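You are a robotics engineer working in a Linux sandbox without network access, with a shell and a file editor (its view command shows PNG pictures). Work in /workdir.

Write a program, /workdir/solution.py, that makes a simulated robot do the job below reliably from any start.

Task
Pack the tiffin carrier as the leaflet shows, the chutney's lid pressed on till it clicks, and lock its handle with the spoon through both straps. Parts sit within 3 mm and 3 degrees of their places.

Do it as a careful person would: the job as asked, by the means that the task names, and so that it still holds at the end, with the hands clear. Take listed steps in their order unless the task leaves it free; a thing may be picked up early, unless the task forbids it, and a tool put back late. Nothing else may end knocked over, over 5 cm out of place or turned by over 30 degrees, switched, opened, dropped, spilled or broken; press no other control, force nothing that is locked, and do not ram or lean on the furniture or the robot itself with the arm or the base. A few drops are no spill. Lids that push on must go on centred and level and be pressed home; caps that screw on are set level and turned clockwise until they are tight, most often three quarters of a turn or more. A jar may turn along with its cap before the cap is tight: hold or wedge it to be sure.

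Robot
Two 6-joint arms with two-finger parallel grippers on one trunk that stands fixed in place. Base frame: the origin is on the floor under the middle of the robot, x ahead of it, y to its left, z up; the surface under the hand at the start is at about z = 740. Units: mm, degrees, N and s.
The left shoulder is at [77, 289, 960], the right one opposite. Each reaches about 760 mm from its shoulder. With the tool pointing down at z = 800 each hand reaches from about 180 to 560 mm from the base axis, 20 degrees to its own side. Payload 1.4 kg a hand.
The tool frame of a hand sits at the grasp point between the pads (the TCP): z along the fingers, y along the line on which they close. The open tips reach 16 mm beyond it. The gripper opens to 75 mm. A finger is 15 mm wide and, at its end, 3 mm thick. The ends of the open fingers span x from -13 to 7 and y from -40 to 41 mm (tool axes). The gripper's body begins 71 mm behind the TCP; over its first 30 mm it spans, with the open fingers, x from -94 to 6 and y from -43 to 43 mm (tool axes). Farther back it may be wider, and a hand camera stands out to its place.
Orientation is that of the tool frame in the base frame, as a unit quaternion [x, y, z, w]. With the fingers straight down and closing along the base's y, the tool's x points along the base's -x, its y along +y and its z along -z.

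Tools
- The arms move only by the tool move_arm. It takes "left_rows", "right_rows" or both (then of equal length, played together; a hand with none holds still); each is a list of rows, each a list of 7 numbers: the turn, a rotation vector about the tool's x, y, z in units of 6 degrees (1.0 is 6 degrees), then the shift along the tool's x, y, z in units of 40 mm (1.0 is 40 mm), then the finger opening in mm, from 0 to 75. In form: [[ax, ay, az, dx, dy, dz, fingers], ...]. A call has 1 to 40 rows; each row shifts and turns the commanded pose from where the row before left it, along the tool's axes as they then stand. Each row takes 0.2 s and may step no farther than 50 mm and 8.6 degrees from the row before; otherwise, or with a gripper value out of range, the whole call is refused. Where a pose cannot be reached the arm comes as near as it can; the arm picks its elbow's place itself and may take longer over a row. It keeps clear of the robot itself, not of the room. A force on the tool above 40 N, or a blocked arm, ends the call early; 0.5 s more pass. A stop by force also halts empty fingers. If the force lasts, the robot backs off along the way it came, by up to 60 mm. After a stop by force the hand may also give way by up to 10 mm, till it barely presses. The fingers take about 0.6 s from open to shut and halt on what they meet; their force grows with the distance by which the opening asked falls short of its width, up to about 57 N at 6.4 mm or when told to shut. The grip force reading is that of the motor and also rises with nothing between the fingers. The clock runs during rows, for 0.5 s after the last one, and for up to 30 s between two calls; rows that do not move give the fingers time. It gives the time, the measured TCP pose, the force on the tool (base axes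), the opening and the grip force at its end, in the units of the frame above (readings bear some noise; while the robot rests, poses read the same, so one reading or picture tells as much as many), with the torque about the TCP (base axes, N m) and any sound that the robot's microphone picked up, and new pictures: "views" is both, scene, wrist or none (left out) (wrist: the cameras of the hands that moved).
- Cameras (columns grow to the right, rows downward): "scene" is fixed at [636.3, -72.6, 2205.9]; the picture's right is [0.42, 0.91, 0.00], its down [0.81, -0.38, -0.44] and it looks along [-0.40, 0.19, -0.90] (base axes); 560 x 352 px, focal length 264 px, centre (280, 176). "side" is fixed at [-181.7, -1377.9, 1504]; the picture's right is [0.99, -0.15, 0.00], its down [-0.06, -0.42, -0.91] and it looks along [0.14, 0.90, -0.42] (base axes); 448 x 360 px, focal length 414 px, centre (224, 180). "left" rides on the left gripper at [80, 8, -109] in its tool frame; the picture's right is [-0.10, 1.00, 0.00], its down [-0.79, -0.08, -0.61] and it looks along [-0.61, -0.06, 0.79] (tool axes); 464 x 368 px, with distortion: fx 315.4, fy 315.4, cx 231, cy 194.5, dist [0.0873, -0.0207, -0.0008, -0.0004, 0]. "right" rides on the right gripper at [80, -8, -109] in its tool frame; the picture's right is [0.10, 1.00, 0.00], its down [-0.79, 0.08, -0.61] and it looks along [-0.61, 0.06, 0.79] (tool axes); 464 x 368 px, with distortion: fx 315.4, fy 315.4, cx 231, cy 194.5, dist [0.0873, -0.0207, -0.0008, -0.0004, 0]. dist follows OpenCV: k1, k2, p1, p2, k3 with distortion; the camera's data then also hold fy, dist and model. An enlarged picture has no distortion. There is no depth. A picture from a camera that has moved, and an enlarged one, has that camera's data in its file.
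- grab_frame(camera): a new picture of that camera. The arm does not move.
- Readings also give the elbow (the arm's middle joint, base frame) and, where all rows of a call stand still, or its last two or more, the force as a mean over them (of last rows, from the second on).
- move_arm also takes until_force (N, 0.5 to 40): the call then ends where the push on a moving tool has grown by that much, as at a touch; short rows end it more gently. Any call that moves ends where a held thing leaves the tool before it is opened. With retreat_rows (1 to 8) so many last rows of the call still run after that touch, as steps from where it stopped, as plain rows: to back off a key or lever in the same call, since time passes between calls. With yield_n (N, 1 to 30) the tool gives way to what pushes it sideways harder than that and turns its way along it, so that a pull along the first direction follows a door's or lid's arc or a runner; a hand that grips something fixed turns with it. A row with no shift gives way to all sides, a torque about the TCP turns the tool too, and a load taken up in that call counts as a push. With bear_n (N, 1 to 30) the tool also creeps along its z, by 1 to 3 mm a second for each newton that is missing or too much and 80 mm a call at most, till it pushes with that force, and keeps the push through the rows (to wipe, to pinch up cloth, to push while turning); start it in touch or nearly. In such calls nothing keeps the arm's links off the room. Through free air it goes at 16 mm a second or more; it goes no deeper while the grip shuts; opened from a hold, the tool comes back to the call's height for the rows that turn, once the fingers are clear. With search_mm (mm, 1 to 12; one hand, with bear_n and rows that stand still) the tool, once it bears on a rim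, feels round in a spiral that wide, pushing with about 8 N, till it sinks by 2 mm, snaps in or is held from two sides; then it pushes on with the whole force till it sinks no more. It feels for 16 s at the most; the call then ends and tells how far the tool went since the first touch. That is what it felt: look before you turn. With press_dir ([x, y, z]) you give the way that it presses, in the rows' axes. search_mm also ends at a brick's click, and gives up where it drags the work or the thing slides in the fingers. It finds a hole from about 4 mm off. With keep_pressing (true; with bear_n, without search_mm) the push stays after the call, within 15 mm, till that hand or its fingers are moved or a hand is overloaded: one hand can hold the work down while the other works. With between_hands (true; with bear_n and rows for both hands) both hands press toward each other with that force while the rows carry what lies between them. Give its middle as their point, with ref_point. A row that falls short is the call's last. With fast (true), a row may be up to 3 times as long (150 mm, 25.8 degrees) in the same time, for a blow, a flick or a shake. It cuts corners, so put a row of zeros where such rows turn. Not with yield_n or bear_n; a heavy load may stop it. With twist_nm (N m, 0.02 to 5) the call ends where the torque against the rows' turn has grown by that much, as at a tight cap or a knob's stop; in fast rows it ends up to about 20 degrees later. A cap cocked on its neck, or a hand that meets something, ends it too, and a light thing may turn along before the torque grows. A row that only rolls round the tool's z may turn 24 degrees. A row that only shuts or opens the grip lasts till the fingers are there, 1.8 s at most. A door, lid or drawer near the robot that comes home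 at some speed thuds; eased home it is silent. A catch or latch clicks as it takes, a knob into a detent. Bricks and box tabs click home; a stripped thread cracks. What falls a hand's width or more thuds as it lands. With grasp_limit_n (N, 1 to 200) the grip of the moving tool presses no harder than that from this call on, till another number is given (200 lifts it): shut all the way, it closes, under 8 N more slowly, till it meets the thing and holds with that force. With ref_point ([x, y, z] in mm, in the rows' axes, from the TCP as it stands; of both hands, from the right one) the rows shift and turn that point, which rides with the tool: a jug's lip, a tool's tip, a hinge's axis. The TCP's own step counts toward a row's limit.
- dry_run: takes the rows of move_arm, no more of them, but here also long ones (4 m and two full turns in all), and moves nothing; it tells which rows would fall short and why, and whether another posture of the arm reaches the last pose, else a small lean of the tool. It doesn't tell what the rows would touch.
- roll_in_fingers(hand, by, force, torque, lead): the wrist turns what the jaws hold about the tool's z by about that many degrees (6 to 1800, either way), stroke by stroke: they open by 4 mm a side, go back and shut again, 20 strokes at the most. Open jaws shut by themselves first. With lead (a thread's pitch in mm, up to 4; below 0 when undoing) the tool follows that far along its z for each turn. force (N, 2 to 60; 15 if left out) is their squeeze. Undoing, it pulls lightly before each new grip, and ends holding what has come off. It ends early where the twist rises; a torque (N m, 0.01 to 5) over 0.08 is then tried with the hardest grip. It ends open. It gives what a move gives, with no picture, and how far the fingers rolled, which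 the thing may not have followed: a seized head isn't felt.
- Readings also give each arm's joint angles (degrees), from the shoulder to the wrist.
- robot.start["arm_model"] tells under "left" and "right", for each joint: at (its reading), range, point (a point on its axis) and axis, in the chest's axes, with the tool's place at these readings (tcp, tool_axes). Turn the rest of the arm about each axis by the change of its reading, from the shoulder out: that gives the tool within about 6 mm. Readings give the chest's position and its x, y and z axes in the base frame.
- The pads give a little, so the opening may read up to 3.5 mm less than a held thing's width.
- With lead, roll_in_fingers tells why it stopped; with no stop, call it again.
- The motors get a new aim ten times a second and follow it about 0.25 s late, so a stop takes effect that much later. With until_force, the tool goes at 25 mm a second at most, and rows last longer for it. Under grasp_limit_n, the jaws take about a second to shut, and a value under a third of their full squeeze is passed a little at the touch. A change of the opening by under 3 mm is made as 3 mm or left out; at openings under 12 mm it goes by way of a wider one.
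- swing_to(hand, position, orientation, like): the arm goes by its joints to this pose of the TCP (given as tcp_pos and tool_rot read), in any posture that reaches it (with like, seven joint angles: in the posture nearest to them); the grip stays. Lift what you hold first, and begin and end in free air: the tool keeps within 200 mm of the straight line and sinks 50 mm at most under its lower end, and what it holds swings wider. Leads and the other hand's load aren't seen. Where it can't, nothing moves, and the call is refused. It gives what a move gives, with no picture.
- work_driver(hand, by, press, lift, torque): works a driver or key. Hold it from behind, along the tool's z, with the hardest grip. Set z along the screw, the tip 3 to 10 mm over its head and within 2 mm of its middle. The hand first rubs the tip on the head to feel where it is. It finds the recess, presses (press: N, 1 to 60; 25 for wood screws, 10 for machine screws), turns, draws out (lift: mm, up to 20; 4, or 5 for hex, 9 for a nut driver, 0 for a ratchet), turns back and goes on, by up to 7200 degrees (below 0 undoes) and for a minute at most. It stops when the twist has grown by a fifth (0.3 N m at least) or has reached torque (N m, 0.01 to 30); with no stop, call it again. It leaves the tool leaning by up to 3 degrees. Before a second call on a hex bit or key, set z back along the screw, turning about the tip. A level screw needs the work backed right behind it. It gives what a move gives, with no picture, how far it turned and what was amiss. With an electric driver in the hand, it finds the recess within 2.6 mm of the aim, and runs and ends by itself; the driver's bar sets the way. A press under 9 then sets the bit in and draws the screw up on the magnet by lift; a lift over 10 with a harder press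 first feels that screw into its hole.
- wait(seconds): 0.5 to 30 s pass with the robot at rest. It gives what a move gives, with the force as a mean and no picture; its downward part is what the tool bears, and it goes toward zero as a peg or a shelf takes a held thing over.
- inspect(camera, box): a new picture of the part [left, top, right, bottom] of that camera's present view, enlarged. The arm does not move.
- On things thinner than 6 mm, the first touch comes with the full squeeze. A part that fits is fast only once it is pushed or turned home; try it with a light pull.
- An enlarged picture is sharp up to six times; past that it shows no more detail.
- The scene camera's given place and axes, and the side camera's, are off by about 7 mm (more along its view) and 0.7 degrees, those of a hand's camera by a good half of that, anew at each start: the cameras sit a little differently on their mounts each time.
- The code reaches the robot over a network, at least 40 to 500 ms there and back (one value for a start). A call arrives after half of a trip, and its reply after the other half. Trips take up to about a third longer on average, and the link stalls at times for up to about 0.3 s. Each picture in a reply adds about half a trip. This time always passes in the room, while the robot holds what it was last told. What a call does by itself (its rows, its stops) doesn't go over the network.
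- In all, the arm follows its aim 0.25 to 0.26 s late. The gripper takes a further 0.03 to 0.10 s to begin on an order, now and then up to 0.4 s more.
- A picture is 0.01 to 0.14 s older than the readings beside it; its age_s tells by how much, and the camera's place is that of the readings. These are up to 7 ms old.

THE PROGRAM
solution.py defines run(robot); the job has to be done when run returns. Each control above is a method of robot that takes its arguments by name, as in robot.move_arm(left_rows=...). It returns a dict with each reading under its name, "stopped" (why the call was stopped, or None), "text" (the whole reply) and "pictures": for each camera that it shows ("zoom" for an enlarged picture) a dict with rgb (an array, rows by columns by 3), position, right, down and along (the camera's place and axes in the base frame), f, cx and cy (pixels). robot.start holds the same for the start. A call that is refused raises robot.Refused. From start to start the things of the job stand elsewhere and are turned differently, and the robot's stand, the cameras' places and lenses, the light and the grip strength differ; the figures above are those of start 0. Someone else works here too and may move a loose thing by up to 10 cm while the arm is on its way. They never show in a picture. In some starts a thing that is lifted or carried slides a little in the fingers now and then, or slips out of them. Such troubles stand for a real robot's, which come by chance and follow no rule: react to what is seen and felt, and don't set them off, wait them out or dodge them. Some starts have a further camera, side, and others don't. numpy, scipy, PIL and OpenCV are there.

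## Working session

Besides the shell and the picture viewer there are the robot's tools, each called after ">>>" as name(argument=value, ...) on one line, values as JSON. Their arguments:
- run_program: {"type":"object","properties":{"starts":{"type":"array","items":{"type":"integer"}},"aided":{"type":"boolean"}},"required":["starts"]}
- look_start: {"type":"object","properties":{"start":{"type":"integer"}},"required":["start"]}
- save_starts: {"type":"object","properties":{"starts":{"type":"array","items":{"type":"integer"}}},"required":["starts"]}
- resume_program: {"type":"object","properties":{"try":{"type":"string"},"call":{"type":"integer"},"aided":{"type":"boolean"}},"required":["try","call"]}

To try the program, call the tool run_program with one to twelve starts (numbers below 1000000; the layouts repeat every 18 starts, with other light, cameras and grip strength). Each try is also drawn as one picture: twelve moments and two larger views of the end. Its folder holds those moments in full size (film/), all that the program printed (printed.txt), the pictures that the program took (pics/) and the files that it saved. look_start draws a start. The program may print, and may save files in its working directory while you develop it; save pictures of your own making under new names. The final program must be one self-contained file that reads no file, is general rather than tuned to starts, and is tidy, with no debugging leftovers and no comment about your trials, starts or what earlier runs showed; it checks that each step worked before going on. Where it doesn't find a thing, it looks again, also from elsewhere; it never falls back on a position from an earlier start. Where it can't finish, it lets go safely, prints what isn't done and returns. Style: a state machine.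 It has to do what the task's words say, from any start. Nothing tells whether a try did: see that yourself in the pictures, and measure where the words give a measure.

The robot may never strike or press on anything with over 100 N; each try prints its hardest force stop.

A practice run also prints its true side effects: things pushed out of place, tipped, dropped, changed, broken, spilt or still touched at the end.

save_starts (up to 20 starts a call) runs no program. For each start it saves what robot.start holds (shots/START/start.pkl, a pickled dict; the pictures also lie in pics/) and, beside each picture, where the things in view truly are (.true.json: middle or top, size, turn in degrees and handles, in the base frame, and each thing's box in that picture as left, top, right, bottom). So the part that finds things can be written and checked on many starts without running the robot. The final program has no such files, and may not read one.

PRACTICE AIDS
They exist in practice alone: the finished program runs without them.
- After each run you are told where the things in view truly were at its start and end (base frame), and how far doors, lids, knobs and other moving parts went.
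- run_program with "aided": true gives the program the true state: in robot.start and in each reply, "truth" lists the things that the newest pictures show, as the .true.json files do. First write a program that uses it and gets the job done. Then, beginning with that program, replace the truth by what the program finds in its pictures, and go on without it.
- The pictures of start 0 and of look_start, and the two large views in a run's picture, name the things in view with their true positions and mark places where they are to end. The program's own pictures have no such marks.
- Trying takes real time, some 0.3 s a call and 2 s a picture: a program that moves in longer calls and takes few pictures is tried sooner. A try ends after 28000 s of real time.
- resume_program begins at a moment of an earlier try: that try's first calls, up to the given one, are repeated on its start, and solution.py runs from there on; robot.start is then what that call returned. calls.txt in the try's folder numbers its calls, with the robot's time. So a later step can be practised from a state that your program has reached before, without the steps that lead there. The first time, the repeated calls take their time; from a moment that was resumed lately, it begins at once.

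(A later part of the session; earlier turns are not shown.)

```bash
cd /workdir; wc -l src/*; cat src/k_packer.py
```

```text
   123 src/a_geometry.py
   131 src/b_shapes.py
    83 src/bb_parts.py
   314 src/c_arm.py
    87 src/d_view.py
   109 src/e_fit.py
   137 src/f_calibrate.py
   166 src/g_find.py
   284 src/h_room.py
   246 src/i_plan.py
   105 src/j_hands.py
   531 src/k_packer.py
  2316 total
# ----------------------------------------------------------------------------------------------
# The job
# ----------------------------------------------------------------------------------------------

class Step(NamedTuple):
    """A part's place on the last part of some shape, with x along the spoon toward its bowl."""
    shape: Shape
    base: Shape
    offset: tuple


LEAFLET = [
    Step(TIN, FRAME, (0, 0, 3)),
    *(Step(PADDU, TIN, (x, y, 5)) for y in (-22.6, 22.6) for x in (-22.9, 22.9)),
    Step(TIN, TIN, (0, 0, 42)),
    *(Step(IDLI, TIN, (x, y, 5)) for x, y in ((-25.7, -14.8), (25.7, -14.8), (0, 29.7))),
    Step(TIN, TIN, (0, 0, 42)),
    Step(CUP, TIN, (0, 18, 5)),
    *(Step(LADDU, TIN, (x, -24, 5)) for x in (-24, 24)),
    Step(CAP, CUP, (0, 0, 19.5)),
    Step(LID, TIN, (0, 0, 42)),
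    Step(HANDLE, FRAME, (0, 0, 146)),
    Step(SPOON, FRAME, (0, 0, 150)),
]
CUP_STEP, CAP_STEP = ([step.shape for step in LEAFLET].index(shape) for shape in (CUP, CAP))
KIT = {FRAME: 1, TIN: 3, LID: 1, HANDLE: 1, REST: 1, SPOON: 1, CUP: 1, CAP: 1, PADDU: 4, LADDU: 2, IDLI: 3}
MOST_SETBACKS = 8     # at one step
MOST_PLACINGS = 5     # of a part that lies only a little off its place
MOST_MISS = 2.4       # by which a part is left off its place where the hand has hardly room
HOVER = 8.0           # height over its place at which a part is lined up
SPOON_TIP = np.array([-90, 0, 1.5])


class Packer:
    """The state machine. Each state is a method that returns the next one."""

    def __init__(self, robot):
        self.robot, self.arms = robot, [Arm(robot, side) for side in ("left", "right")]
        self.room = Room(self.arms)
        self.planner = Planner(self.room)
        self.packed, self.misses, self.missing, self.survey_views = {}, {}, [], []
        self.number, self.move, self.direct, self.goal, self.way = 0, None, True, None, None
        self.setbacks, self.placings, self.relays = Counter(), Counter(), Counter()
        self.clicked, self.unchecked = False, None

    # The carrier

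    def base(self, number):
        earlier = [self.room.frame] + [self.packed[n] for n in sorted(self.packed) if n < number]
        return [thing for thing in earlier if thing.shape is LEAFLET[number].base][-1]

    def place(self, number):
        """A part's place; halfway between where its base and the frame would have it."""
        frame, base = self.room.frame.pose, self.base(number)
        middle = base.pose[:3, 3] + (frame - base.pose)[:3, 3] * [0.5, 0.5, 0]
        if base.shape is CUP:
            middle = (self.place(CUP_STEP) if self.clicked else base.pose)[:3, 3]
        return pose(frame[:3, :3], middle) @ shift(*LEAFLET[number].offset)

    def target(self):
        return self.place(self.number)

    def miss(self, number, part):
        """How far a part is off its place. What matters most for one that nests is that it is all the way down."""
        x, y, z = (part.pose - self.place(number))[:3, 3]
        off = (0.75 * x, 0.75 * y, 1.3 * z) if part.shape in (TIN, LID) else (x, y, max(abs(z) - 1.5, 0))
        return max(length(np.array(off)), 1.2 * tilt_of(part.pose))

    def slides(self, shape):
        """Whether nothing guides a part into its place. The lid, once pressed on, moves with its cup."""
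        return shape in CONTENTS and (shape is not CAP or self.clicked)

    def parts(self):
        return [self.room.frame, *self.packed.values()]

    def top(self):
        """The uppermost of frame, tins and lid."""
        return max((part for part in self.parts() if part.shape in (FRAME, TIN, LID)), key=lambda part: part.pose[2, 3])

    def shift_carrier(self, change):
        for thing in [thing for thing in self.room.things if self.room.on_carrier(thing.pose)]:
            thing.pose = change @ thing.pose

    def carrier_shift(self, view, turned_by):
        """How far from where it is thought to be a view shows the carrier."""
        part = self.top() if LEAFLET[self.number].shape in CONTENTS or view.arm.held else self.room.frame
        seen = Thing(part.shape, part.pose)
        try:
            refit(self.room, seen, [view], [2.5, 2.5, 1, 0, 0, turned_by * (part.shape is FRAME)], original=part)
        except Lost:
            raise Lost(self.room.frame) from None
        return shift(*(seen.pose - part.pose)[:3, 3])

    def align(self, views, turned_by):
        """Corrects where views were taken from, so that they agree about the carrier."""
        for view in views:
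            back = inverse(self.carrier_shift(view, turned_by))
            view.pose, view.hand = back @ view.pose, back @ view.hand

    def measure_carrier(self, views):
        """Takes the carrier to stand where the first view shows it."""
        change = self.carrier_shift(views[0], turned_by=1.5)
        self.shift_carrier(change)
        self.align(views[1:], turned_by=1.5)
        if len(views) > 1 and LEAFLET[self.number].shape not in CONTENTS or length(change[:2, 3]) > 5:
            refit(self.room, self.room.frame, views, [0.7, 0.7, 0, 0, 0, 1.5])

    def landmarks(self):
        """The points of the carrier that matter for the present step."""
        shape, top = LEAFLET[self.number].shape, self.top()
        rim = transform(top.pose, 60 * around(24) + top.shape.rings[-1][3] * EZ)
        straps = transform(self.room.frame.pose, grid([-63.5, 63.5], [-11, 11], np.linspace(150, FRAME.top, 6)))
        return np.vstack([rim, straps]) if shape not in CONTENTS else rim

    # States

    def run(self):
        state = self.survey
        while state:
            state = self.step(state)

    def step(self, state):
        try:
            return state()
        except (Setback, self.robot.Refused) as setback:
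            print("Setback:", setback)
            self.setbacks[self.number] += 1
            if isinstance(setback, Lost):
                self.forget(setback.thing)
            if state in (self.fetch, self.nudge):
                self.planner.failed.append(self.move.to_thing[-1])
            if state == self.lower or state == self.bring and not self.direct:
                self.planner.failed.append(self.way[-1])
            return self.recover if self.setbacks[self.number] < 2 * MOST_SETBACKS else self.give_up

    def survey(self):
        """Calibrates the arms and finds everything on the table."""
        room, views = self.room, self.survey_views
        views += room.tour(with_leaflet=True)
        calibration = Calibration(self.arms, views)
        calibration.solve()
        for arm in self.arms:
            arm.table_colour = table_colour([view for view in views if view.arm is arm])
        things, leaflet = [], find_leaflet(calibration.points, room.rng)
        for shape, count in KIT.items():
            near = things[0].pose[:3, 3] if things and shape is not TIN else None
            things += find(shape, views, [leaflet, *things], count, near=near)
            if not things:
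                raise Setback("the frame is not to be seen")
        level = levelling(things)
        for arm in self.arms:
            arm.levelling = level
        room.fixtures[1] = leaflet
        room.add([Thing(t.shape, upright(transform(level, t.pose[:3, 3]), heading_of(t.pose[:3, 0]))) for t in things])
        room.frame, room.floor, room.bare = room.things[0], TABLE_Z, bare_spots(views, room.things)
        self.missing = [(shape, None) for shape, count in KIT.items() if shape is not REST
                        for _ in range(count - sum(thing.shape is shape for thing in things))]
        views.clear()
        return self.orient

    def orient(self):
        """Settles from which of its two like sides the carrier is to take the spoon."""
        def ease_of(at):
            place, spoon = at @ shift(*LEAFLET[-1].offset), Thing(SPOON, at)
            back = self.room.way_off(SPOON, place)
            return max(self.planner.placings(arm, [spoon], GRIPS[SPOON], place, back)[0].max() for arm in self.arms) - 1.5 * at[1, 0]

        self.room.frame.pose = max(turned(FRAME, self.room.frame.pose, 180), key=ease_of)
        return self.choose

    def choose(self):
        """Plans the move for the first step that is not done; of like food, the nearest place comes first."""
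        room, waiting = self.room, [n for n in range(len(LEAFLET)) if n not in self.packed]
        if self.missing or self.unchecked:
            return self.search if self.missing else self.check
        room.park()
        if CAP_STEP in self.packed and not self.clicked:
            return self.press
        if not waiting:
            return self.report
        shape = LEAFLET[waiting[0]].shape
        alike = itertools.takewhile(lambda n: LEAFLET[n].shape is shape, waiting)
        self.number = min(alike, key=lambda n: self.place(n)[0, 3])
        place, loose = self.target(), [thing for thing in room.things if thing.shape is shape and thing not in self.parts()]
        nearest = min(loose, key=lambda thing: length((thing.pose - place)[:3, 3]))
        self.misses[self.number] = self.miss(self.number, nearest)
        again, close = room.on_carrier(nearest.pose), self.misses[self.number] < 9
        if self.placings[self.number] > 2 * MOST_PLACINGS:
            return self.give_up
        nudging = again and self.slides(shape) and self.planner.nudging(nearest)
        if again and self.slides(shape) and self.misses[self.number] < min(MOST_MISS, 1.2 - (nudging.merit if nudging else NO_WAY) / 10):
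            self.packed[self.number] = nearest
            return self.choose
        if not (close and nudging):
            self.move, self.direct = self.planner.plan([nearest] if again else loose, place, not again and self.relays[self.number] < 2)
        if nudging and (close or not self.move):
            self.move, self.direct = nudging, True
            return self.nudge
        if not self.move and close:
            self.packed[self.number] = nearest
            return self.choose
        if not self.move:
            raise Lost(nearest)
        self.way = self.move.to_place
        self.goal = place if self.direct else self.way[-1] @ inverse(self.move.grasp)
        return self.fetch

    def fetch(self):
        """Picks the thing up and looks how it lies in the hand."""
        room, arm = self.room, self.move.arm
        seize(room, self.move)
        if not room.on_carrier(arm.held.pose):
            arm.glide(shift(z=15) @ arm.pose, step=5)
        leave(arm)
        look_in_hand(room, arm, scales=(0.5, 1, 3))
        return self.sight if self.direct else self.bring

    def nudge(self):
        """Shifts a part toward its place, as far as the hand has room, without taking it out of its tin."""
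        arm, thing = self.move.arm, self.move.thing
        x, y, _ = (self.target() - thing.pose)[:3, 3]
        self.placings[self.number] += 1
        seize(self.room, self.move)
        point, count = arm.grasp[:3, 3], int(np.hypot(x, y) / 5) + 1
        steps = np.linspace([x / count, y / count, 2], [x, y, 2], count)
        goals = pose(at=thing.pose[:3, 3] + steps - transform(arm.pose, point)) @ arm.pose
        gaps = self.room.clearance(goals, arm.grip.release)
        goal = goals[np.logical_and.accumulate(gaps >= min(gaps[0] - 0.5, 0))][-1]
        if count > 1:
            arm.creep(goal, 10, 1, point)
        arm.settle(goal, 0.5, point, loose=EZ)
        return self.release

    def sight(self):
        """Measures the carrier with the hand that is about to put something on it."""
        room, arm, points = self.room, self.move.arm, self.landmarks()
        room.park()
        if arm.held.shape is SPOON:
            view, = room.views_of(points, FROM_ABOVE)
            room.park()
        else:
            room.travel(arm, room.sighting(arm, self.target() @ inverse(self.goal) @ self.way[0], points))
            view = arm.look_at(points)
        self.measure_carrier([view])
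        if arm.held.shape is CAP:
            refit(room, self.base(self.number), [view], [1.5, 1.5, 0.3, 0, 0, 0])
        change, self.goal = self.target() @ inverse(self.goal), self.target()
        moved = length(twist_between(self.way[-1], change @ self.way[-1])) > 6
        self.way = self.planner.onward(arm, self.goal) if moved else [change @ tool for tool in self.way]
        return self.bring if self.way else self.put_aside

    def put_aside(self):
        """Finds a bare spot for the held thing."""
        arm, self.direct = self.move.arm, False
        for self.goal in self.planner.relay_spots(self.room.loads(), arm):
            self.way = self.planner.onward(arm, self.goal)
            if self.way:
                return self.bring
        raise Setback("there is no spot for the %s" % arm.held.shape.name)

    def bring(self):
        """Brings the held thing to where its straight way into its place begins."""
        room, arm = self.room, self.move.arm
        enter(room, arm, self.way[:-1])
        threading = self.direct and arm.held.shape is SPOON
        if threading:
            self.watch()
        else:
            look_in_hand(room, arm, scales=(0.3, 1, 3))
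        needed = room.letting_go(arm.held.shape, self.goal, hand_for(arm, self.goal, self.way[-1]))
        if length(twist_between(self.way[-1], needed)) > 6:
            raise Setback("the %s has slid in the fingers" % arm.held.shape.name)
        return self.thread if threading else self.lower

    def watch(self):
        """Measures with the other hand's camera how the held thing lies to the carrier."""
        room, (thing,) = self.room, self.room.loads()
        points = np.vstack([self.landmarks(), thinned(thing.skin, 24)])
        if thing.shape is SPOON:
            points = transform(thing.pose, grid(np.r_[-120:-60:10, -60:101:40], [-8, 8], [4, 14]))
        views = room.views_of(points, FROM_ABOVE, FROM_ABOVE if thing.shape in CONTENTS else FROM_BESIDE)
        self.measure_load(views, np.repeat([1.5, 0 if thing.shape.soft else 1.5], 3))
        room.park()

    def measure_load(self, views, spread):
        self.align(views, turned_by=0.3 if self.move.thing.shape is SPOON else 1)
        refit_load(self.room, self.move.arm, views, spread)

    def lower(self):
        """Lowers the held thing to its place, lining it up just above. Food goes as far down as there
        is room for the fingers."""
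        room, arm = self.room, self.move.arm
        shape, point = arm.held.shape, arm.grasp[:3, 3]

        def hand_at(height):
            return shift(z=height) @ hand_for(arm, self.target() if self.direct else self.goal, self.way[-1])

        rise, fall = (self.way[-2:] - hand_at(0))[:, 2, 3]
        hover, into_tin = HOVER + 6 * (shape is CAP), self.direct and shape in CONTENTS
        if into_tin and shape.soft:
            heights = np.linspace(2, fall, 9)
            gaps = room.clearance(np.array([hand_at(height) for height in heights]), arm.grip.release)
            hover = heights[np.minimum(gaps, 2.5).argmax()]
        arm.way_back[-1] = hand_at(rise)
        watched = not into_tin or self.placings[self.number] or grazing((self.way[-1] @ arm.mount)[:3, 3], self.way[-1][:3, 3])
        if self.direct and watched:
            self.watch()
        self.placings[self.number] += self.direct
        arm.glide(hand_at(rise - 6))
        arm.settle(hand_at(rise - 6), 0.8, point, loose=EZ)
        if not arm.creep(hand_at(hover), 20, 1.1, point):
            raise Setback("the %s is held up" % shape.name)
        if into_tin and not watched:
            self.measure_carrier([arm.look_at(self.landmarks())])
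        arm.settle(hand_at(hover), 0.5, point, tries=10, loose=EZ)
        if not (into_tin and shape.soft):
            arm.creep(hand_at(0 if shape.soft else -1.5), 20, 1, point, tries=1)
        return self.release

    def release(self):
        """Opens the fingers and draws them straight up, away from what they held."""
        arm, (thing,) = self.move.arm, self.room.loads()
        level = (self.target() if self.direct else self.goal)[2, 3]
        thing.pose = upright([*transform(thing.pose, thing.shape.middle * EZ)[:2], level], heading_of(thing.pose[:3, 0]))
        self.room.things.append(thing)
        arm.held, self.unchecked = None, thing if self.direct else None
        self.relays[self.number] += not self.direct
        rise = 40 if thing.shape is SPOON else (arm.way_back[-1] - arm.pose)[2, 3]
        arm.way_back[0 if thing.shape is SPOON else -1:] = [shift(z=rise) @ arm.pose]
        arm.fingers(arm.grip.release)
        leave(arm)
        arm.fingers(75)
        if thing.shape is SPOON and not self.direct:
            self.forget(thing)
        return self.choose

    def thread(self):
        """Pushes the spoon through the straps' holes. It keeps sagging in the fingers, so the other
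        hand watches its tip all the way into each hole."""
        room, arm = self.room, self.move.arm

        def advance(tip_x, height=3.0):
            goal = self.target() @ shift(tip_x - SPOON_TIP[0], 0, height) @ inverse(arm.grasp)
            return arm.creep(goal, 20, 1.0, transform(arm.grasp, SPOON_TIP))

        def line_up(tip_x, points, aligned):
            for _ in range(6):
                advance(tip_x)
                view = room.look(aligned.arm, points)
                view.pose, view.hand = aligned.pose, aligned.hand
                refit_load(room, arm, [view], [0.3, 0.3, 0.3, 0.1, 0.6, 0.1], scales=[1])
                tip = transform(inverse(self.target()) @ arm.pose @ arm.grasp, SPOON_TIP)
                if np.all(np.abs(tip - [tip_x, 0, SPOON_TIP[2] + 3]) < [2.5, 2, 1.2]):
                    break

        self.placings[self.number] += 1
        for face, stops in ((64.8, (16, 4)), (-62.2, (10, 4))):
            points = transform(self.target(), grid(face + np.arange(-10, 31, 8), [-13, 0, 13], [7]))
            for _ in range(4):
                advance(face + stops[0])
                views = room.views_of(points, FROM_ABOVE, FROM_BESIDE)
                self.measure_load(views, [1, 0.5, 0.5, 0.5, 1.2, 0.5])
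                for stop in stops:
                    line_up(face + stop, points, views[-1])
                if advance(face - 6):
                    break
            else:
                raise Setback("the spoon is held up")
            room.park()
        advance(SPOON_TIP[0], 1.5)
        arm.settle(shift(z=1) @ self.target() @ inverse(arm.grasp), 0.7, tries=6)
        return self.release

    def press(self):
        """Presses on the middle of the chutney's lid, harder and harder, until it clicks."""
        room, cap = self.room, self.packed[CAP_STEP]
        way, arm = self.planner.pressing(cap)
        if not way:
            raise Setback("no hand can press on the chutney's lid")
        planned = cap.pose
        arm.fingers(0, 10)
        enter(room, arm, way[:-1])
        refit(room, cap, [arm.look_at(cap.skin)], [1.5, 1.5, 1, 0, 0, 0])
        touch = cap.pose @ inverse(planned) @ way[-1]
        point = transform(inverse(touch) @ cap.pose, CAP.top * EZ)
        arm.creep(shift(z=6) @ touch, 30, 0.8, point, tries=8)
        arm.glide(touch, step=3)
        rest, self.unchecked = arm.q, self.packed.pop(CAP_STEP)
        for force in range(4, 38, 3):
            arm.bear(rest, point, -force * EZ)
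            self.clicked = any(sound in arm.reply["text"] for sound in ("click", "snap"))
            if self.clicked:
                break
        arm.bear(rest, point, 0 * EZ)
        leave(arm)
        arm.fingers(75)
        if not self.clicked:
            raise Setback("the chutney's lid has not clicked")
        return self.check

    def check(self):
        """Looks where the thing has come to lie, and whether those beside it still are in their places."""
        room, thing = self.room, self.unchecked
        parts = {n: t for n, t in self.packed.items() if thing.shape in CONTENTS and t.pose[2, 3] > self.top().pose[2, 3]}
        parts[self.number] = thing
        tops = [thinned(t.skin[t.shape.skin[:, 2] > 0.7 * t.shape.top], 12) for t in parts.values()]
        views = room.views_of(np.vstack([self.landmarks(), *tops]), FROM_ABOVE, FROM_ABOVE)
        self.measure_carrier(views)
        for part in reversed(parts.values()):
            rise, tilt = (1, 0) if part.shape.soft else (1.5, 1.5)
            seen = refit(room, part, views, [2, 2, rise, tilt, tilt, 0 if part.shape in ROUND else 1.5])
            if part is thing and not seen:
                raise Setback("the %s is hidden" % thing.shape.name)
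        self.packed[self.number], self.unchecked = thing, None
        for number, part in parts.items():
            placings, fresh = self.placings[number], part is thing and self.slides(part.shape)
            allowed = 6 if placings >= MOST_PLACINGS else 1.45 + 0.15 * placings if fresh else MOST_MISS
            self.misses[number] = 0 if part.shape is CUP and thing.shape is CAP else self.miss(number, part)
            if self.misses[number] > allowed:
                del self.packed[number]
        return self.choose

    def forget(self, thing):
        """Notes that a thing has to be looked for."""
        if thing in self.room.things:
            self.missing += [(thing.shape, thing.pose[:3, 3])] * (thing.shape is not REST)
            if thing is not self.room.frame:
                self.room.things.remove(thing)
                self.packed = {number: part for number, part in self.packed.items() if part is not thing}
                self.unchecked = None if thing is self.unchecked else self.unchecked

    def recover(self):
        """Backs the hands out, sees what they still hold, and takes the job up again."""
        for arm in self.arms:
            if arm.held:
                arm.fingers(arm.opening, arm.grip.force)
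                if not arm.grip.holds(arm):
                    self.missing.append((arm.held.shape, transform(arm.pose, arm.grasp[:3, 3])))
                    arm.fingers(arm.grip.release)
                    arm.held = None
            leave(arm)
            if not arm.held and arm.opening < 75:
                arm.fingers(75)
        count = self.setbacks[self.number]
        if self.room.loads():
            if self.missing:
                return self.search
            with suppress(Setback):
                self.room.park()
            self.goal = self.target()
            self.way = self.direct and count % 3 and count < MOST_SETBACKS and self.planner.onward(self.move.arm, self.goal)
            return self.sight if self.way else self.put_aside
        if count >= MOST_SETBACKS:
            return self.give_up
        return self.survey if not self.room.frame else self.choose if count % 3 else self.review

    def review(self):
        """Looks over the whole table for loose things that are no longer where they were."""
        room = self.room
        with room.keeping_above(TIN.top):
            views = room.tour(with_leaflet=False)
        for thing in [thing for thing in room.things if not room.on_carrier(thing.pose)]:
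            try:
                refit(room, thing, best_views(views, thing, 6), [2, 2, 1, 0, 0, 0 if thing.shape in ROUND else 1.5])
            except Lost:
                self.forget(thing)
        return self.choose

    def look_around(self, spot, radius, shape):
        """Views of the surroundings of a spot, from well above whatever may stand there, and their area."""
        with self.room.keeping_above(max(shape.top, TIN.top)):
            views = self.room.views_of(np.r_[spot[:2], TABLE_Z + shape.top / 2] + radius * around(16), *[FROM_ABOVE] * 3)
        return views, spot[:2] + np.array([[-1], [1]]) * (radius + shape.radius + 40)

    def search(self):
        """Looks for a thing around where it last was, then all over the table, then at what resembles it."""
        room, (shape, last), levels = self.room, self.missing[-1], [self.target()[2, 3]]
        if shape is FRAME:
            return self.search_carrier
        known = [room.fixtures[1], *room.things]

        def near(spot):
            views, area = self.look_around(spot, 110, shape)
            return find(shape, views, known, 1, area, None if shape is TIN else room.frame.middle, levels, least=1.05)

        found = last is not None and near(last)
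        if not found:
            with room.keeping_above(TIN.top):
                views = room.tour(with_leaflet=False)
            for _, guess in likely_poses(shape, views, known, WHOLE_TABLE, levels)[:5]:
                found = found or near(transform(guess, shape.middle))
        if not found:
            raise Setback("the %s is not to be seen" % shape.name)
        room.add(found)
        self.missing.pop()
        unmoved = last is not None and length(found[0].pose[:3, 3] - last) < 8 and not room.on_carrier(found[0].pose)
        return self.recover if room.loads() else self.review if unmoved and self.setbacks[self.number] else self.choose

    def search_carrier(self):
        room, top, old = self.room, self.top(), self.room.frame.pose
        views, area = self.look_around(room.frame.middle, 130, FRAME)
        others = [thing for thing in room.things if not room.on_carrier(thing.pose)]
        new = find_carrier((top.pose - old)[2, 3] + top.shape.rings[-1][3], views, others, area)
        if new is None:
            raise Setback("the carrier is not to be seen")
        self.shift_carrier(max(turned(FRAME, new, 180), key=lambda at: at[:3, 0] @ old[:3, 0]) @ inverse(old))
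        self.missing.pop()
        return self.recover if room.loads() else self.choose

    def give_up(self):
        """Sets down what a hand still holds, right below where it is."""
        for arm in self.arms:
            if arm.held:
                raised, height = arm.pose, self.room.loads()[0].skin[:, 2].min() - TABLE_Z
                with suppress(Setback, self.robot.Refused):
                    arm.creep(shift(z=-height) @ raised, 10, 3, tries=0)
                with suppress(Setback, self.robot.Refused):
                    arm.fingers(arm.grip.approach)
                    arm.glide(raised)
                arm.held = None
        return self.report

    def report(self):
        undone = [step.shape.name + (" off its place" if number in self.packed else " not packed")
                  for number, step in enumerate(LEAFLET) if number not in self.packed or self.misses[number] > 3]
        undone += ["chutney lid not pressed on"] * (not self.clicked)
        print("Not done: " + ", ".join(undone) if undone else "The carrier is packed and locked.")


def run(robot):
    Packer(robot).run()
```

```bash
cd /workdir; cat src/i_plan.py
```

```text
# ----------------------------------------------------------------------------------------------
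# Planning how a thing is taken up and put down
# ----------------------------------------------------------------------------------------------

class Grip:
    """The ways in which a shape can be held: the hand's poses on it, each with a cost.

    The point of the thing lies between the pads at one of some spots, the deeper the better: x and z in the
    hand's axes. The openings are those on the way in, while holding and on the way out. slack is how far
    the thing may lie off its pose in the hand's axes. The fingers stay above the floor."""

    def __init__(self, point, spots, width, openings, slack, force=200, headings=(0,), rolls=(0,), roll_cost=1.0, floor=0.5):
        self.approach, self.hold, self.release = openings
        self.width, self.force, self.slack = width, force, slack
        *angles, rank = grid(headings, np.arange(-25, 46, 5), rolls, range(len(spots))).T
        x, z = np.transpose(spots)[:, rank.astype(int)]
        grasps = pose(hand_rotation(*angles), point) @ pose(at=-np.c_[x, 0 * x, z])
        costs = ((angles[1] - 10) / 45) ** 2 + roll_cost * (angles[2] / 20) ** 2 + 0.6 * (z - z.min())
        free = transform(grasps, finger_corners(self.approach).reshape(-1, 3))[..., 2].min(1) > floor
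        self.grasps, self.costs, self.depths = grasps[free], costs[free], z.max() - z[free]

    def holds(self, arm):
        return self.hold + 0.8 < arm.width < self.width + 2.5


class SoftGrip(Grip):
    """Food is held as deep as the floor lets it, so that it may slide a little. The fingers pass a low
    force limit by some newtons, so the limit is well under what dents it."""

    def __init__(self, shape, deepest, openings, force, rolls, roll_cost):
        spots = [((z - 16) / 3.3, z) for z in np.linspace(deepest, 11, 9)]
        super().__init__(shape.middle, spots, 2 * shape.radius, openings, AS_BALL, force, rolls=rolls, roll_cost=roll_cost, floor=-0.4)
        kept = np.unique(self.grasps[:, :3, :3], axis=0, return_index=True)[1]
        self.grasps, self.costs, self.depths = self.grasps[kept], self.costs[kept], self.depths[kept]


BY_WALL, ACROSS, AS_BALL = (1.2, 0.3, 1.2, 0.5, 1, 0), (1, 0.2, 1, 0.5, 1.5, 0), (1.2, 0, 1.2, 0, 0, 0)
GRIPS = {
    TIN: Grip((0, 58.6, 39), [(-3.6, 7)], 2.8, (24, 0, 13), BY_WALL, headings=(0, 180)),
    LID: Grip((0, 58.6, 13.5), [(-1.6, 12)], 2.8, (24, 0, 13), BY_WALL, headings=(0, 180)),
    PADDU: SoftGrip(PADDU, 6.5, (51, 0, 42), 1, np.arange(-15, 16, 5), roll_cost=1),
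    IDLI: SoftGrip(IDLI, 7.5, (56, 0, 48), 2, np.arange(-8, 9, 4), roll_cost=6),
    LADDU: SoftGrip(LADDU, 7, (46, 0, 37), 2, np.arange(-10, 11, 5), roll_cost=16),
    CUP: Grip((0, 0, 20), [(-3.2, 8)], 44, (58, 34, 51), ACROSS, force=15),
    CAP: Grip((0, 0, 8), [(-0.2, 12.5)], 48, (62, 38, 55), ACROSS, force=12),
    HANDLE: Grip((0, 0, 38), [(-4, 6)], 18, (40, 8, 32), (1, 0.3, 1, 1.5, 1, 0.4), rolls=np.arange(-60, 61, 10), roll_cost=0.15),
    SPOON: Grip((100.5, 0, 2), [(-2.5, 9), (-2, 11)], 28, (44, 18, 38), (1, 0.3, 1, 2, 2, 2),
                headings=(0, 180), rolls=(-4, 0, 4), roll_cost=25, floor=-12),
}
# A spoon that lies too far off to be taken by its bowl is first brought nearer by its shaft.
RELAY_GRIPS = {**GRIPS, SPOON: Grip((28, 0, 1.5), [(-2, 12)], 8, (20, 0, 18), (1, 0.3, 1, 6, 2, 1), force=15,
                                    headings=(0, 180), rolls=np.arange(-40, 41, 4), roll_cost=0.5, floor=-13)}
SPOON_RESTS = 3.5  # height of the shaft of a spoon that lies on the table
SPOON_FALLS = 5.5  # how much higher it is let go
NO_WAY = -99.0
MOST_BRUSH = 1.8   # how far a finger may push a loose thing aside, where there is no better way


class Move(NamedTuple):
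    """A thing's way to a place. The hand's poses lead from free air to the thing and to the place."""
    arm: Arm
    thing: Thing
    grip: Grip
    opening: float
    grasp: np.ndarray
    to_thing: list
    to_place: list
    merit: float


def turned(shape, at, step):
    """The poses in which a shape would look the same."""
    yaws = np.arange(0, 360, step if shape in ROUND else 360 if shape is SPOON else 180)
    return at @ upright(np.zeros(3), yaws)


class Planner:
    """Chooses arm, grasp and heading so that the hand is within reach and clear at both ends."""

    def __init__(self, room):
        self.room, self.failed = room, []

    def merits(self, arm, tools, opening, back, without):
        """How good poses of the hand are, from 0 downward: clear, within reach, and not shutting the other arm in."""
        flat, merits = tools.reshape(-1, 4, 4), np.full(tools.shape[:-2], NO_WAY)
        q = arm.joints_for(np.array([flat, shift(*back) @ flat]), rounds=2)
        margins = arm.margin(q).min(0)
        tips = transform(flat, finger_corners(opening)[:, 0].reshape(-1, 3))[..., 2].min(1)
        index = np.flatnonzero((margins > 0.5) & (tips > TABLE_Z - 2.5))
        if len(index):
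            bulk = hand_points(opening)
            lowest = transform(flat[index], bulk[bulk[:, 2] < -30])[..., 2].min(1) - TABLE_Z
            gaps = np.min([self.room.clearance(flat[index], opening, without), lowest - 10,
                           self.room.elbow_room(arm, q[0, index], opening) - 15], axis=0)
            crowding = np.maximum(0, 230 - length((flat[index, :3, 3] + back - arm.twin.chain.points[0])[:, :2]))
            scraping = np.maximum(0, TABLE_Z - tips[index])
            costs = 12 * np.exp(-gaps / 2.5) + 3 * np.exp(-margins[index] / 2) + crowding / 8 + 0.8 * scraping
            possible = (gaps > -MOST_BRUSH) & self.room.off_walls(flat[index], opening, without)
            merits.flat[index] = np.where(possible, -costs, NO_WAY)
        for failed in self.failed:
            merits -= 4 * np.exp(-np.sum(((tools - failed) / [0.7, 0.7, 0.7, 25]) ** 2, (-2, -1)))
        return merits

    def way_out(self, arm, tool, opening, first, without, held=None):
        """Poses that lead from free air to a pose of the hand, ending with a first step backward."""
        raised = shift(*first) @ tool
        needed = min(4.5, self.room.clearance(tool[None], opening, without)[0] - 0.7)
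        if self.room.clearance(pose(at=np.outer(np.linspace(0, 1, 13), first)) @ tool, opening, without).min() < needed:
            return None
        homeward = unit((arm.chain.points[0] - tool[:3, 3]) * [1, 1, 0])
        for way in (EZ, -tool[:3, 2], unit(EZ + 0.5 * homeward), unit(EZ + tool[:3, 0]), unit(EZ + 2 * homeward)):
            tools = pose(at=np.outer(np.arange(0, 180, 6), way)) @ raised
            gaps = self.room.clearance(tools, opening, without, held, 20)
            q = arm.joints_for(tools)
            passable = (gaps > needed) & (arm.margin(q) > 0) & (self.room.elbow_room(arm, q, opening, held) > 12)
            gaps = np.minimum(gaps, self.room.clearance(tools, 75, without, most=20))
            free = np.flatnonzero(np.logical_and.accumulate(passable) & (gaps > 16))
            if len(free):
                return [tools[free[0]]] * bool(free[0]) + [raised, tool]
        return None

    def way_to(self, arm, tools, costs, opening, back, without=None):
        """The merit of the best of some poses of the hand, and the way there, if any."""
        merits = self.merits(arm, tools, opening, back, without) - costs
        held = arm.held and Thing(arm.held.shape, arm.grasp)
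        for i in np.argsort(-merits, axis=None)[:30]:
            way = merits.flat[i] > NO_WAY and self.way_out(arm, tools.reshape(-1, 4, 4)[i], opening, back, without, held)
            if way:
                return merits.flat[i], way
        return NO_WAY, None

    def onward(self, arm, place):
        """A way to a place for the thing in a hand, held as it is."""
        shape = arm.held.shape
        tools = self.room.letting_go(shape, place, turned(shape, place, 5) @ inverse(arm.grasp))
        return self.way_to(arm, tools, 0, arm.grip.release, self.room.way_off(shape, place))[1]

    def way_for_either(self, tools, costs, opening, back, thing):
        """The merit and the way of the better arm for one of some poses on a thing, and that arm."""
        options = [(*self.way_to(arm, tools, costs, opening, back, thing), arm) for arm in self.room.arms]
        return max(options, key=lambda option: option[0])

    def pressing(self, thing):
        """A way, if any, and an arm that bring a corner of the shut fingertips onto the middle of a thing's top."""
        angles = grid(np.arange(0, 360, 10), np.arange(-20, 31, 5))
        corners = np.outer(np.sign(angles[:, 1]), 5 * EX) + FINGER[0, 0] * EZ
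        tools = pose(hand_rotation(*angles.T), transform(thing.pose, thing.shape.top * EZ)) @ pose(at=-corners)
        return self.way_for_either(tools, (angles[:, 1] / 20) ** 2, 0, 30 * EZ, thing)[1:]

    def nudging(self, thing):
        """A move, if any, that takes hold of a thing in a tin; higher up than usual where there is little room."""
        grip, rises = GRIPS[thing.shape], np.array([1, 3.5])[:, None, None]
        lifts = pose(at=(rises + grip.depths[:, None])[..., None] * EZ)
        tools = lifts @ turned(thing.shape, thing.pose, 10) @ grip.grasps[:, None]
        slant = 1 - unit(transform(tools, self.room.arms[0].mount[:3, 3]) - tools[..., :3, 3])[..., 2]
        merit, way, arm = self.way_for_either(tools, grip.costs[:, None] + 0.6 * rises + 4 * slant, grip.release, LIFT, thing)
        return way and Move(arm, thing, grip, grip.release, inverse(thing.pose) @ way[-1], way, way, merit)

    def placings(self, arm, things, grip, place, back):
        """Merits and poses of the hand with one of the things at a place, by grasp and heading."""
        shape, gone = things[0].shape, things[0] if len(things) == 1 else None
        tools = self.room.letting_go(shape, place, turned(shape, place, 5) @ grip.grasps[:, None])
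        return self.merits(arm, tools, grip.release, back, gone) - grip.costs[:, None], tools

    def takings(self, arm, thing, grip, at, wanted, opening):
        """Merits and poses of the hand on a thing that stands somewhere, for the wanted grasps."""
        tools = turned(thing.shape, at, 10) @ grip.grasps[:, None]
        merits = np.full(tools.shape[:2], NO_WAY)
        merits[wanted] = self.merits(arm, tools[wanted], opening, 60 * EZ, thing)
        return merits, tools

    def move(self, arm, thing, grip, placings, back, snug):
        """The best way for an arm to bring a thing to its place, if any. Snug fingers open no wider than they must."""
        (placing, at_place), opening = placings, grip.release if snug else grip.approach
        taking, at_thing = self.takings(arm, thing, grip, thing.pose, placing.max(1) > NO_WAY, opening + 4 * (not snug))
        for _ in range(40):
            totals = taking.max(1) + placing.max(1)
            i = totals.argmax()
            if totals[i] <= NO_WAY:
                break
            j, k = taking[i].argmax(), placing[i].argmax()
            backward = 65 * unit(EZ - 2 * at_thing[i, j, :3, 2])
            if self.room.on_carrier(thing.pose):
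                backward = self.room.way_off(thing.shape, thing.pose)
            held = Thing(thing.shape, inverse(grip.grasps[i]))
            to_thing = self.way_out(arm, at_thing[i, j], opening, backward, thing, held if snug else None)
            to_place = self.way_out(arm, at_place[i, k], grip.release, back, thing, held)
            if to_thing and to_place:
                return Move(arm, thing, grip, opening, grip.grasps[i], to_thing, to_place, totals[i] - 3 * snug)
            (placing if to_thing else taking)[i, k if to_thing else j] = NO_WAY
        return None

    def best_move(self, things, grip, placings, back):
        moves, roomy = [], max(merits.max() for merits, _ in placings.values()) - 5
        for snug in (True,) if self.room.on_carrier(things[0].pose) else (False, True):
            moves += filter(None, [self.move(arm, thing, grip, placings[arm], back, snug) for arm in placings for thing in things])
            if any(move.merit > roomy for move in moves):
                break
        return max(moves, key=lambda move: move.merit, default=None)

    def plan(self, things, place, may_relay):
        """A move of one of the things to the place or, where that is much better, to a bare spot
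        from which a hand can take it there. Also tells which of the two it is."""
        shape = things[0].shape
        grip, relay_grip, back = GRIPS[shape], RELAY_GRIPS[shape], self.room.way_off(shape, place)
        placings = {arm: self.placings(arm, things, grip, place, back) for arm in self.room.arms}
        direct = self.best_move(things, grip, placings, back)
        best, to_beat = direct, direct.merit + 2 if direct else NO_WAY
        if not may_relay or max(merits.max() for merits, _ in placings.values()) <= to_beat:
            return direct, True
        second = max(placings, key=lambda arm: placings[arm][0].max())
        onward = placings[second][0].max(1)
        for spot in self.relay_spots(things, second):
            resting = shift(z=-SPOON_FALLS * (shape is SPOON)) @ spot
            taking = self.takings(second, things[0], grip, resting, onward > onward.max() - 2, grip.approach + 4)[0]
            rest = (taking.max(1) + onward).max()
            if rest > to_beat:
                at_spot = {arm: self.placings(arm, things, relay_grip, spot, LIFT) for arm in placings}
                move = self.best_move(things, relay_grip, at_spot, LIFT)
                if move and move.merit + rest > to_beat:
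                    best, to_beat = move, move.merit + rest + 1
        return best, best is direct

    def relay_spots(self, things, second):
        """Bare spots that lie well for the arm nearest to the things and for a second arm."""
        shape, (spots, flat) = things[0].shape, self.room.bare
        first = min(self.room.arms, key=lambda arm: min(length(t.middle - arm.chain.points[0]) for t in things))
        free = np.minimum(flat + 12, gap_to(self.room.things, spots + 8 * EZ, 200))
        room = free - (shape.radius if shape in ROUND else 30)
        reaches = [length((spots - arm.chain.points[0])[:, :2]) for arm in (first, second)]
        costs = np.abs(reaches[0] - 400) ** 2 + 1.5 * np.abs(reaches[1] - 360) ** 2 - 200 * np.minimum(room, 60)
        costs += 0.03 * length(spots - self.room.frame.middle) ** 2
        for failed in self.failed:
            costs += 20000 * (length(spots - failed[:3, 3]) < 70)
        costs[(room < 18) | (edge_risk(spots) > 2) | (spots[:, 1] > self.room.left_edge)] = np.inf
        for _ in range(10):
            if np.isfinite(costs.min()):
                spot = spots[costs.argmin()]
                costs[length(spots - spot) < 55] = np.inf
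                for yaw in [0] if shape in ROUND else range(0, 360 if shape is SPOON else 180, 30):
                    at = upright(spot + (SPOON_RESTS + SPOON_FALLS) * (shape is SPOON) * EZ, yaw)
                    footprint = transform(at, thinned(shape.skin, 60))[:, None, :2]
                    if (free - length(footprint - spots[:, :2])).max(1).min() > 16:
                        yield at
```

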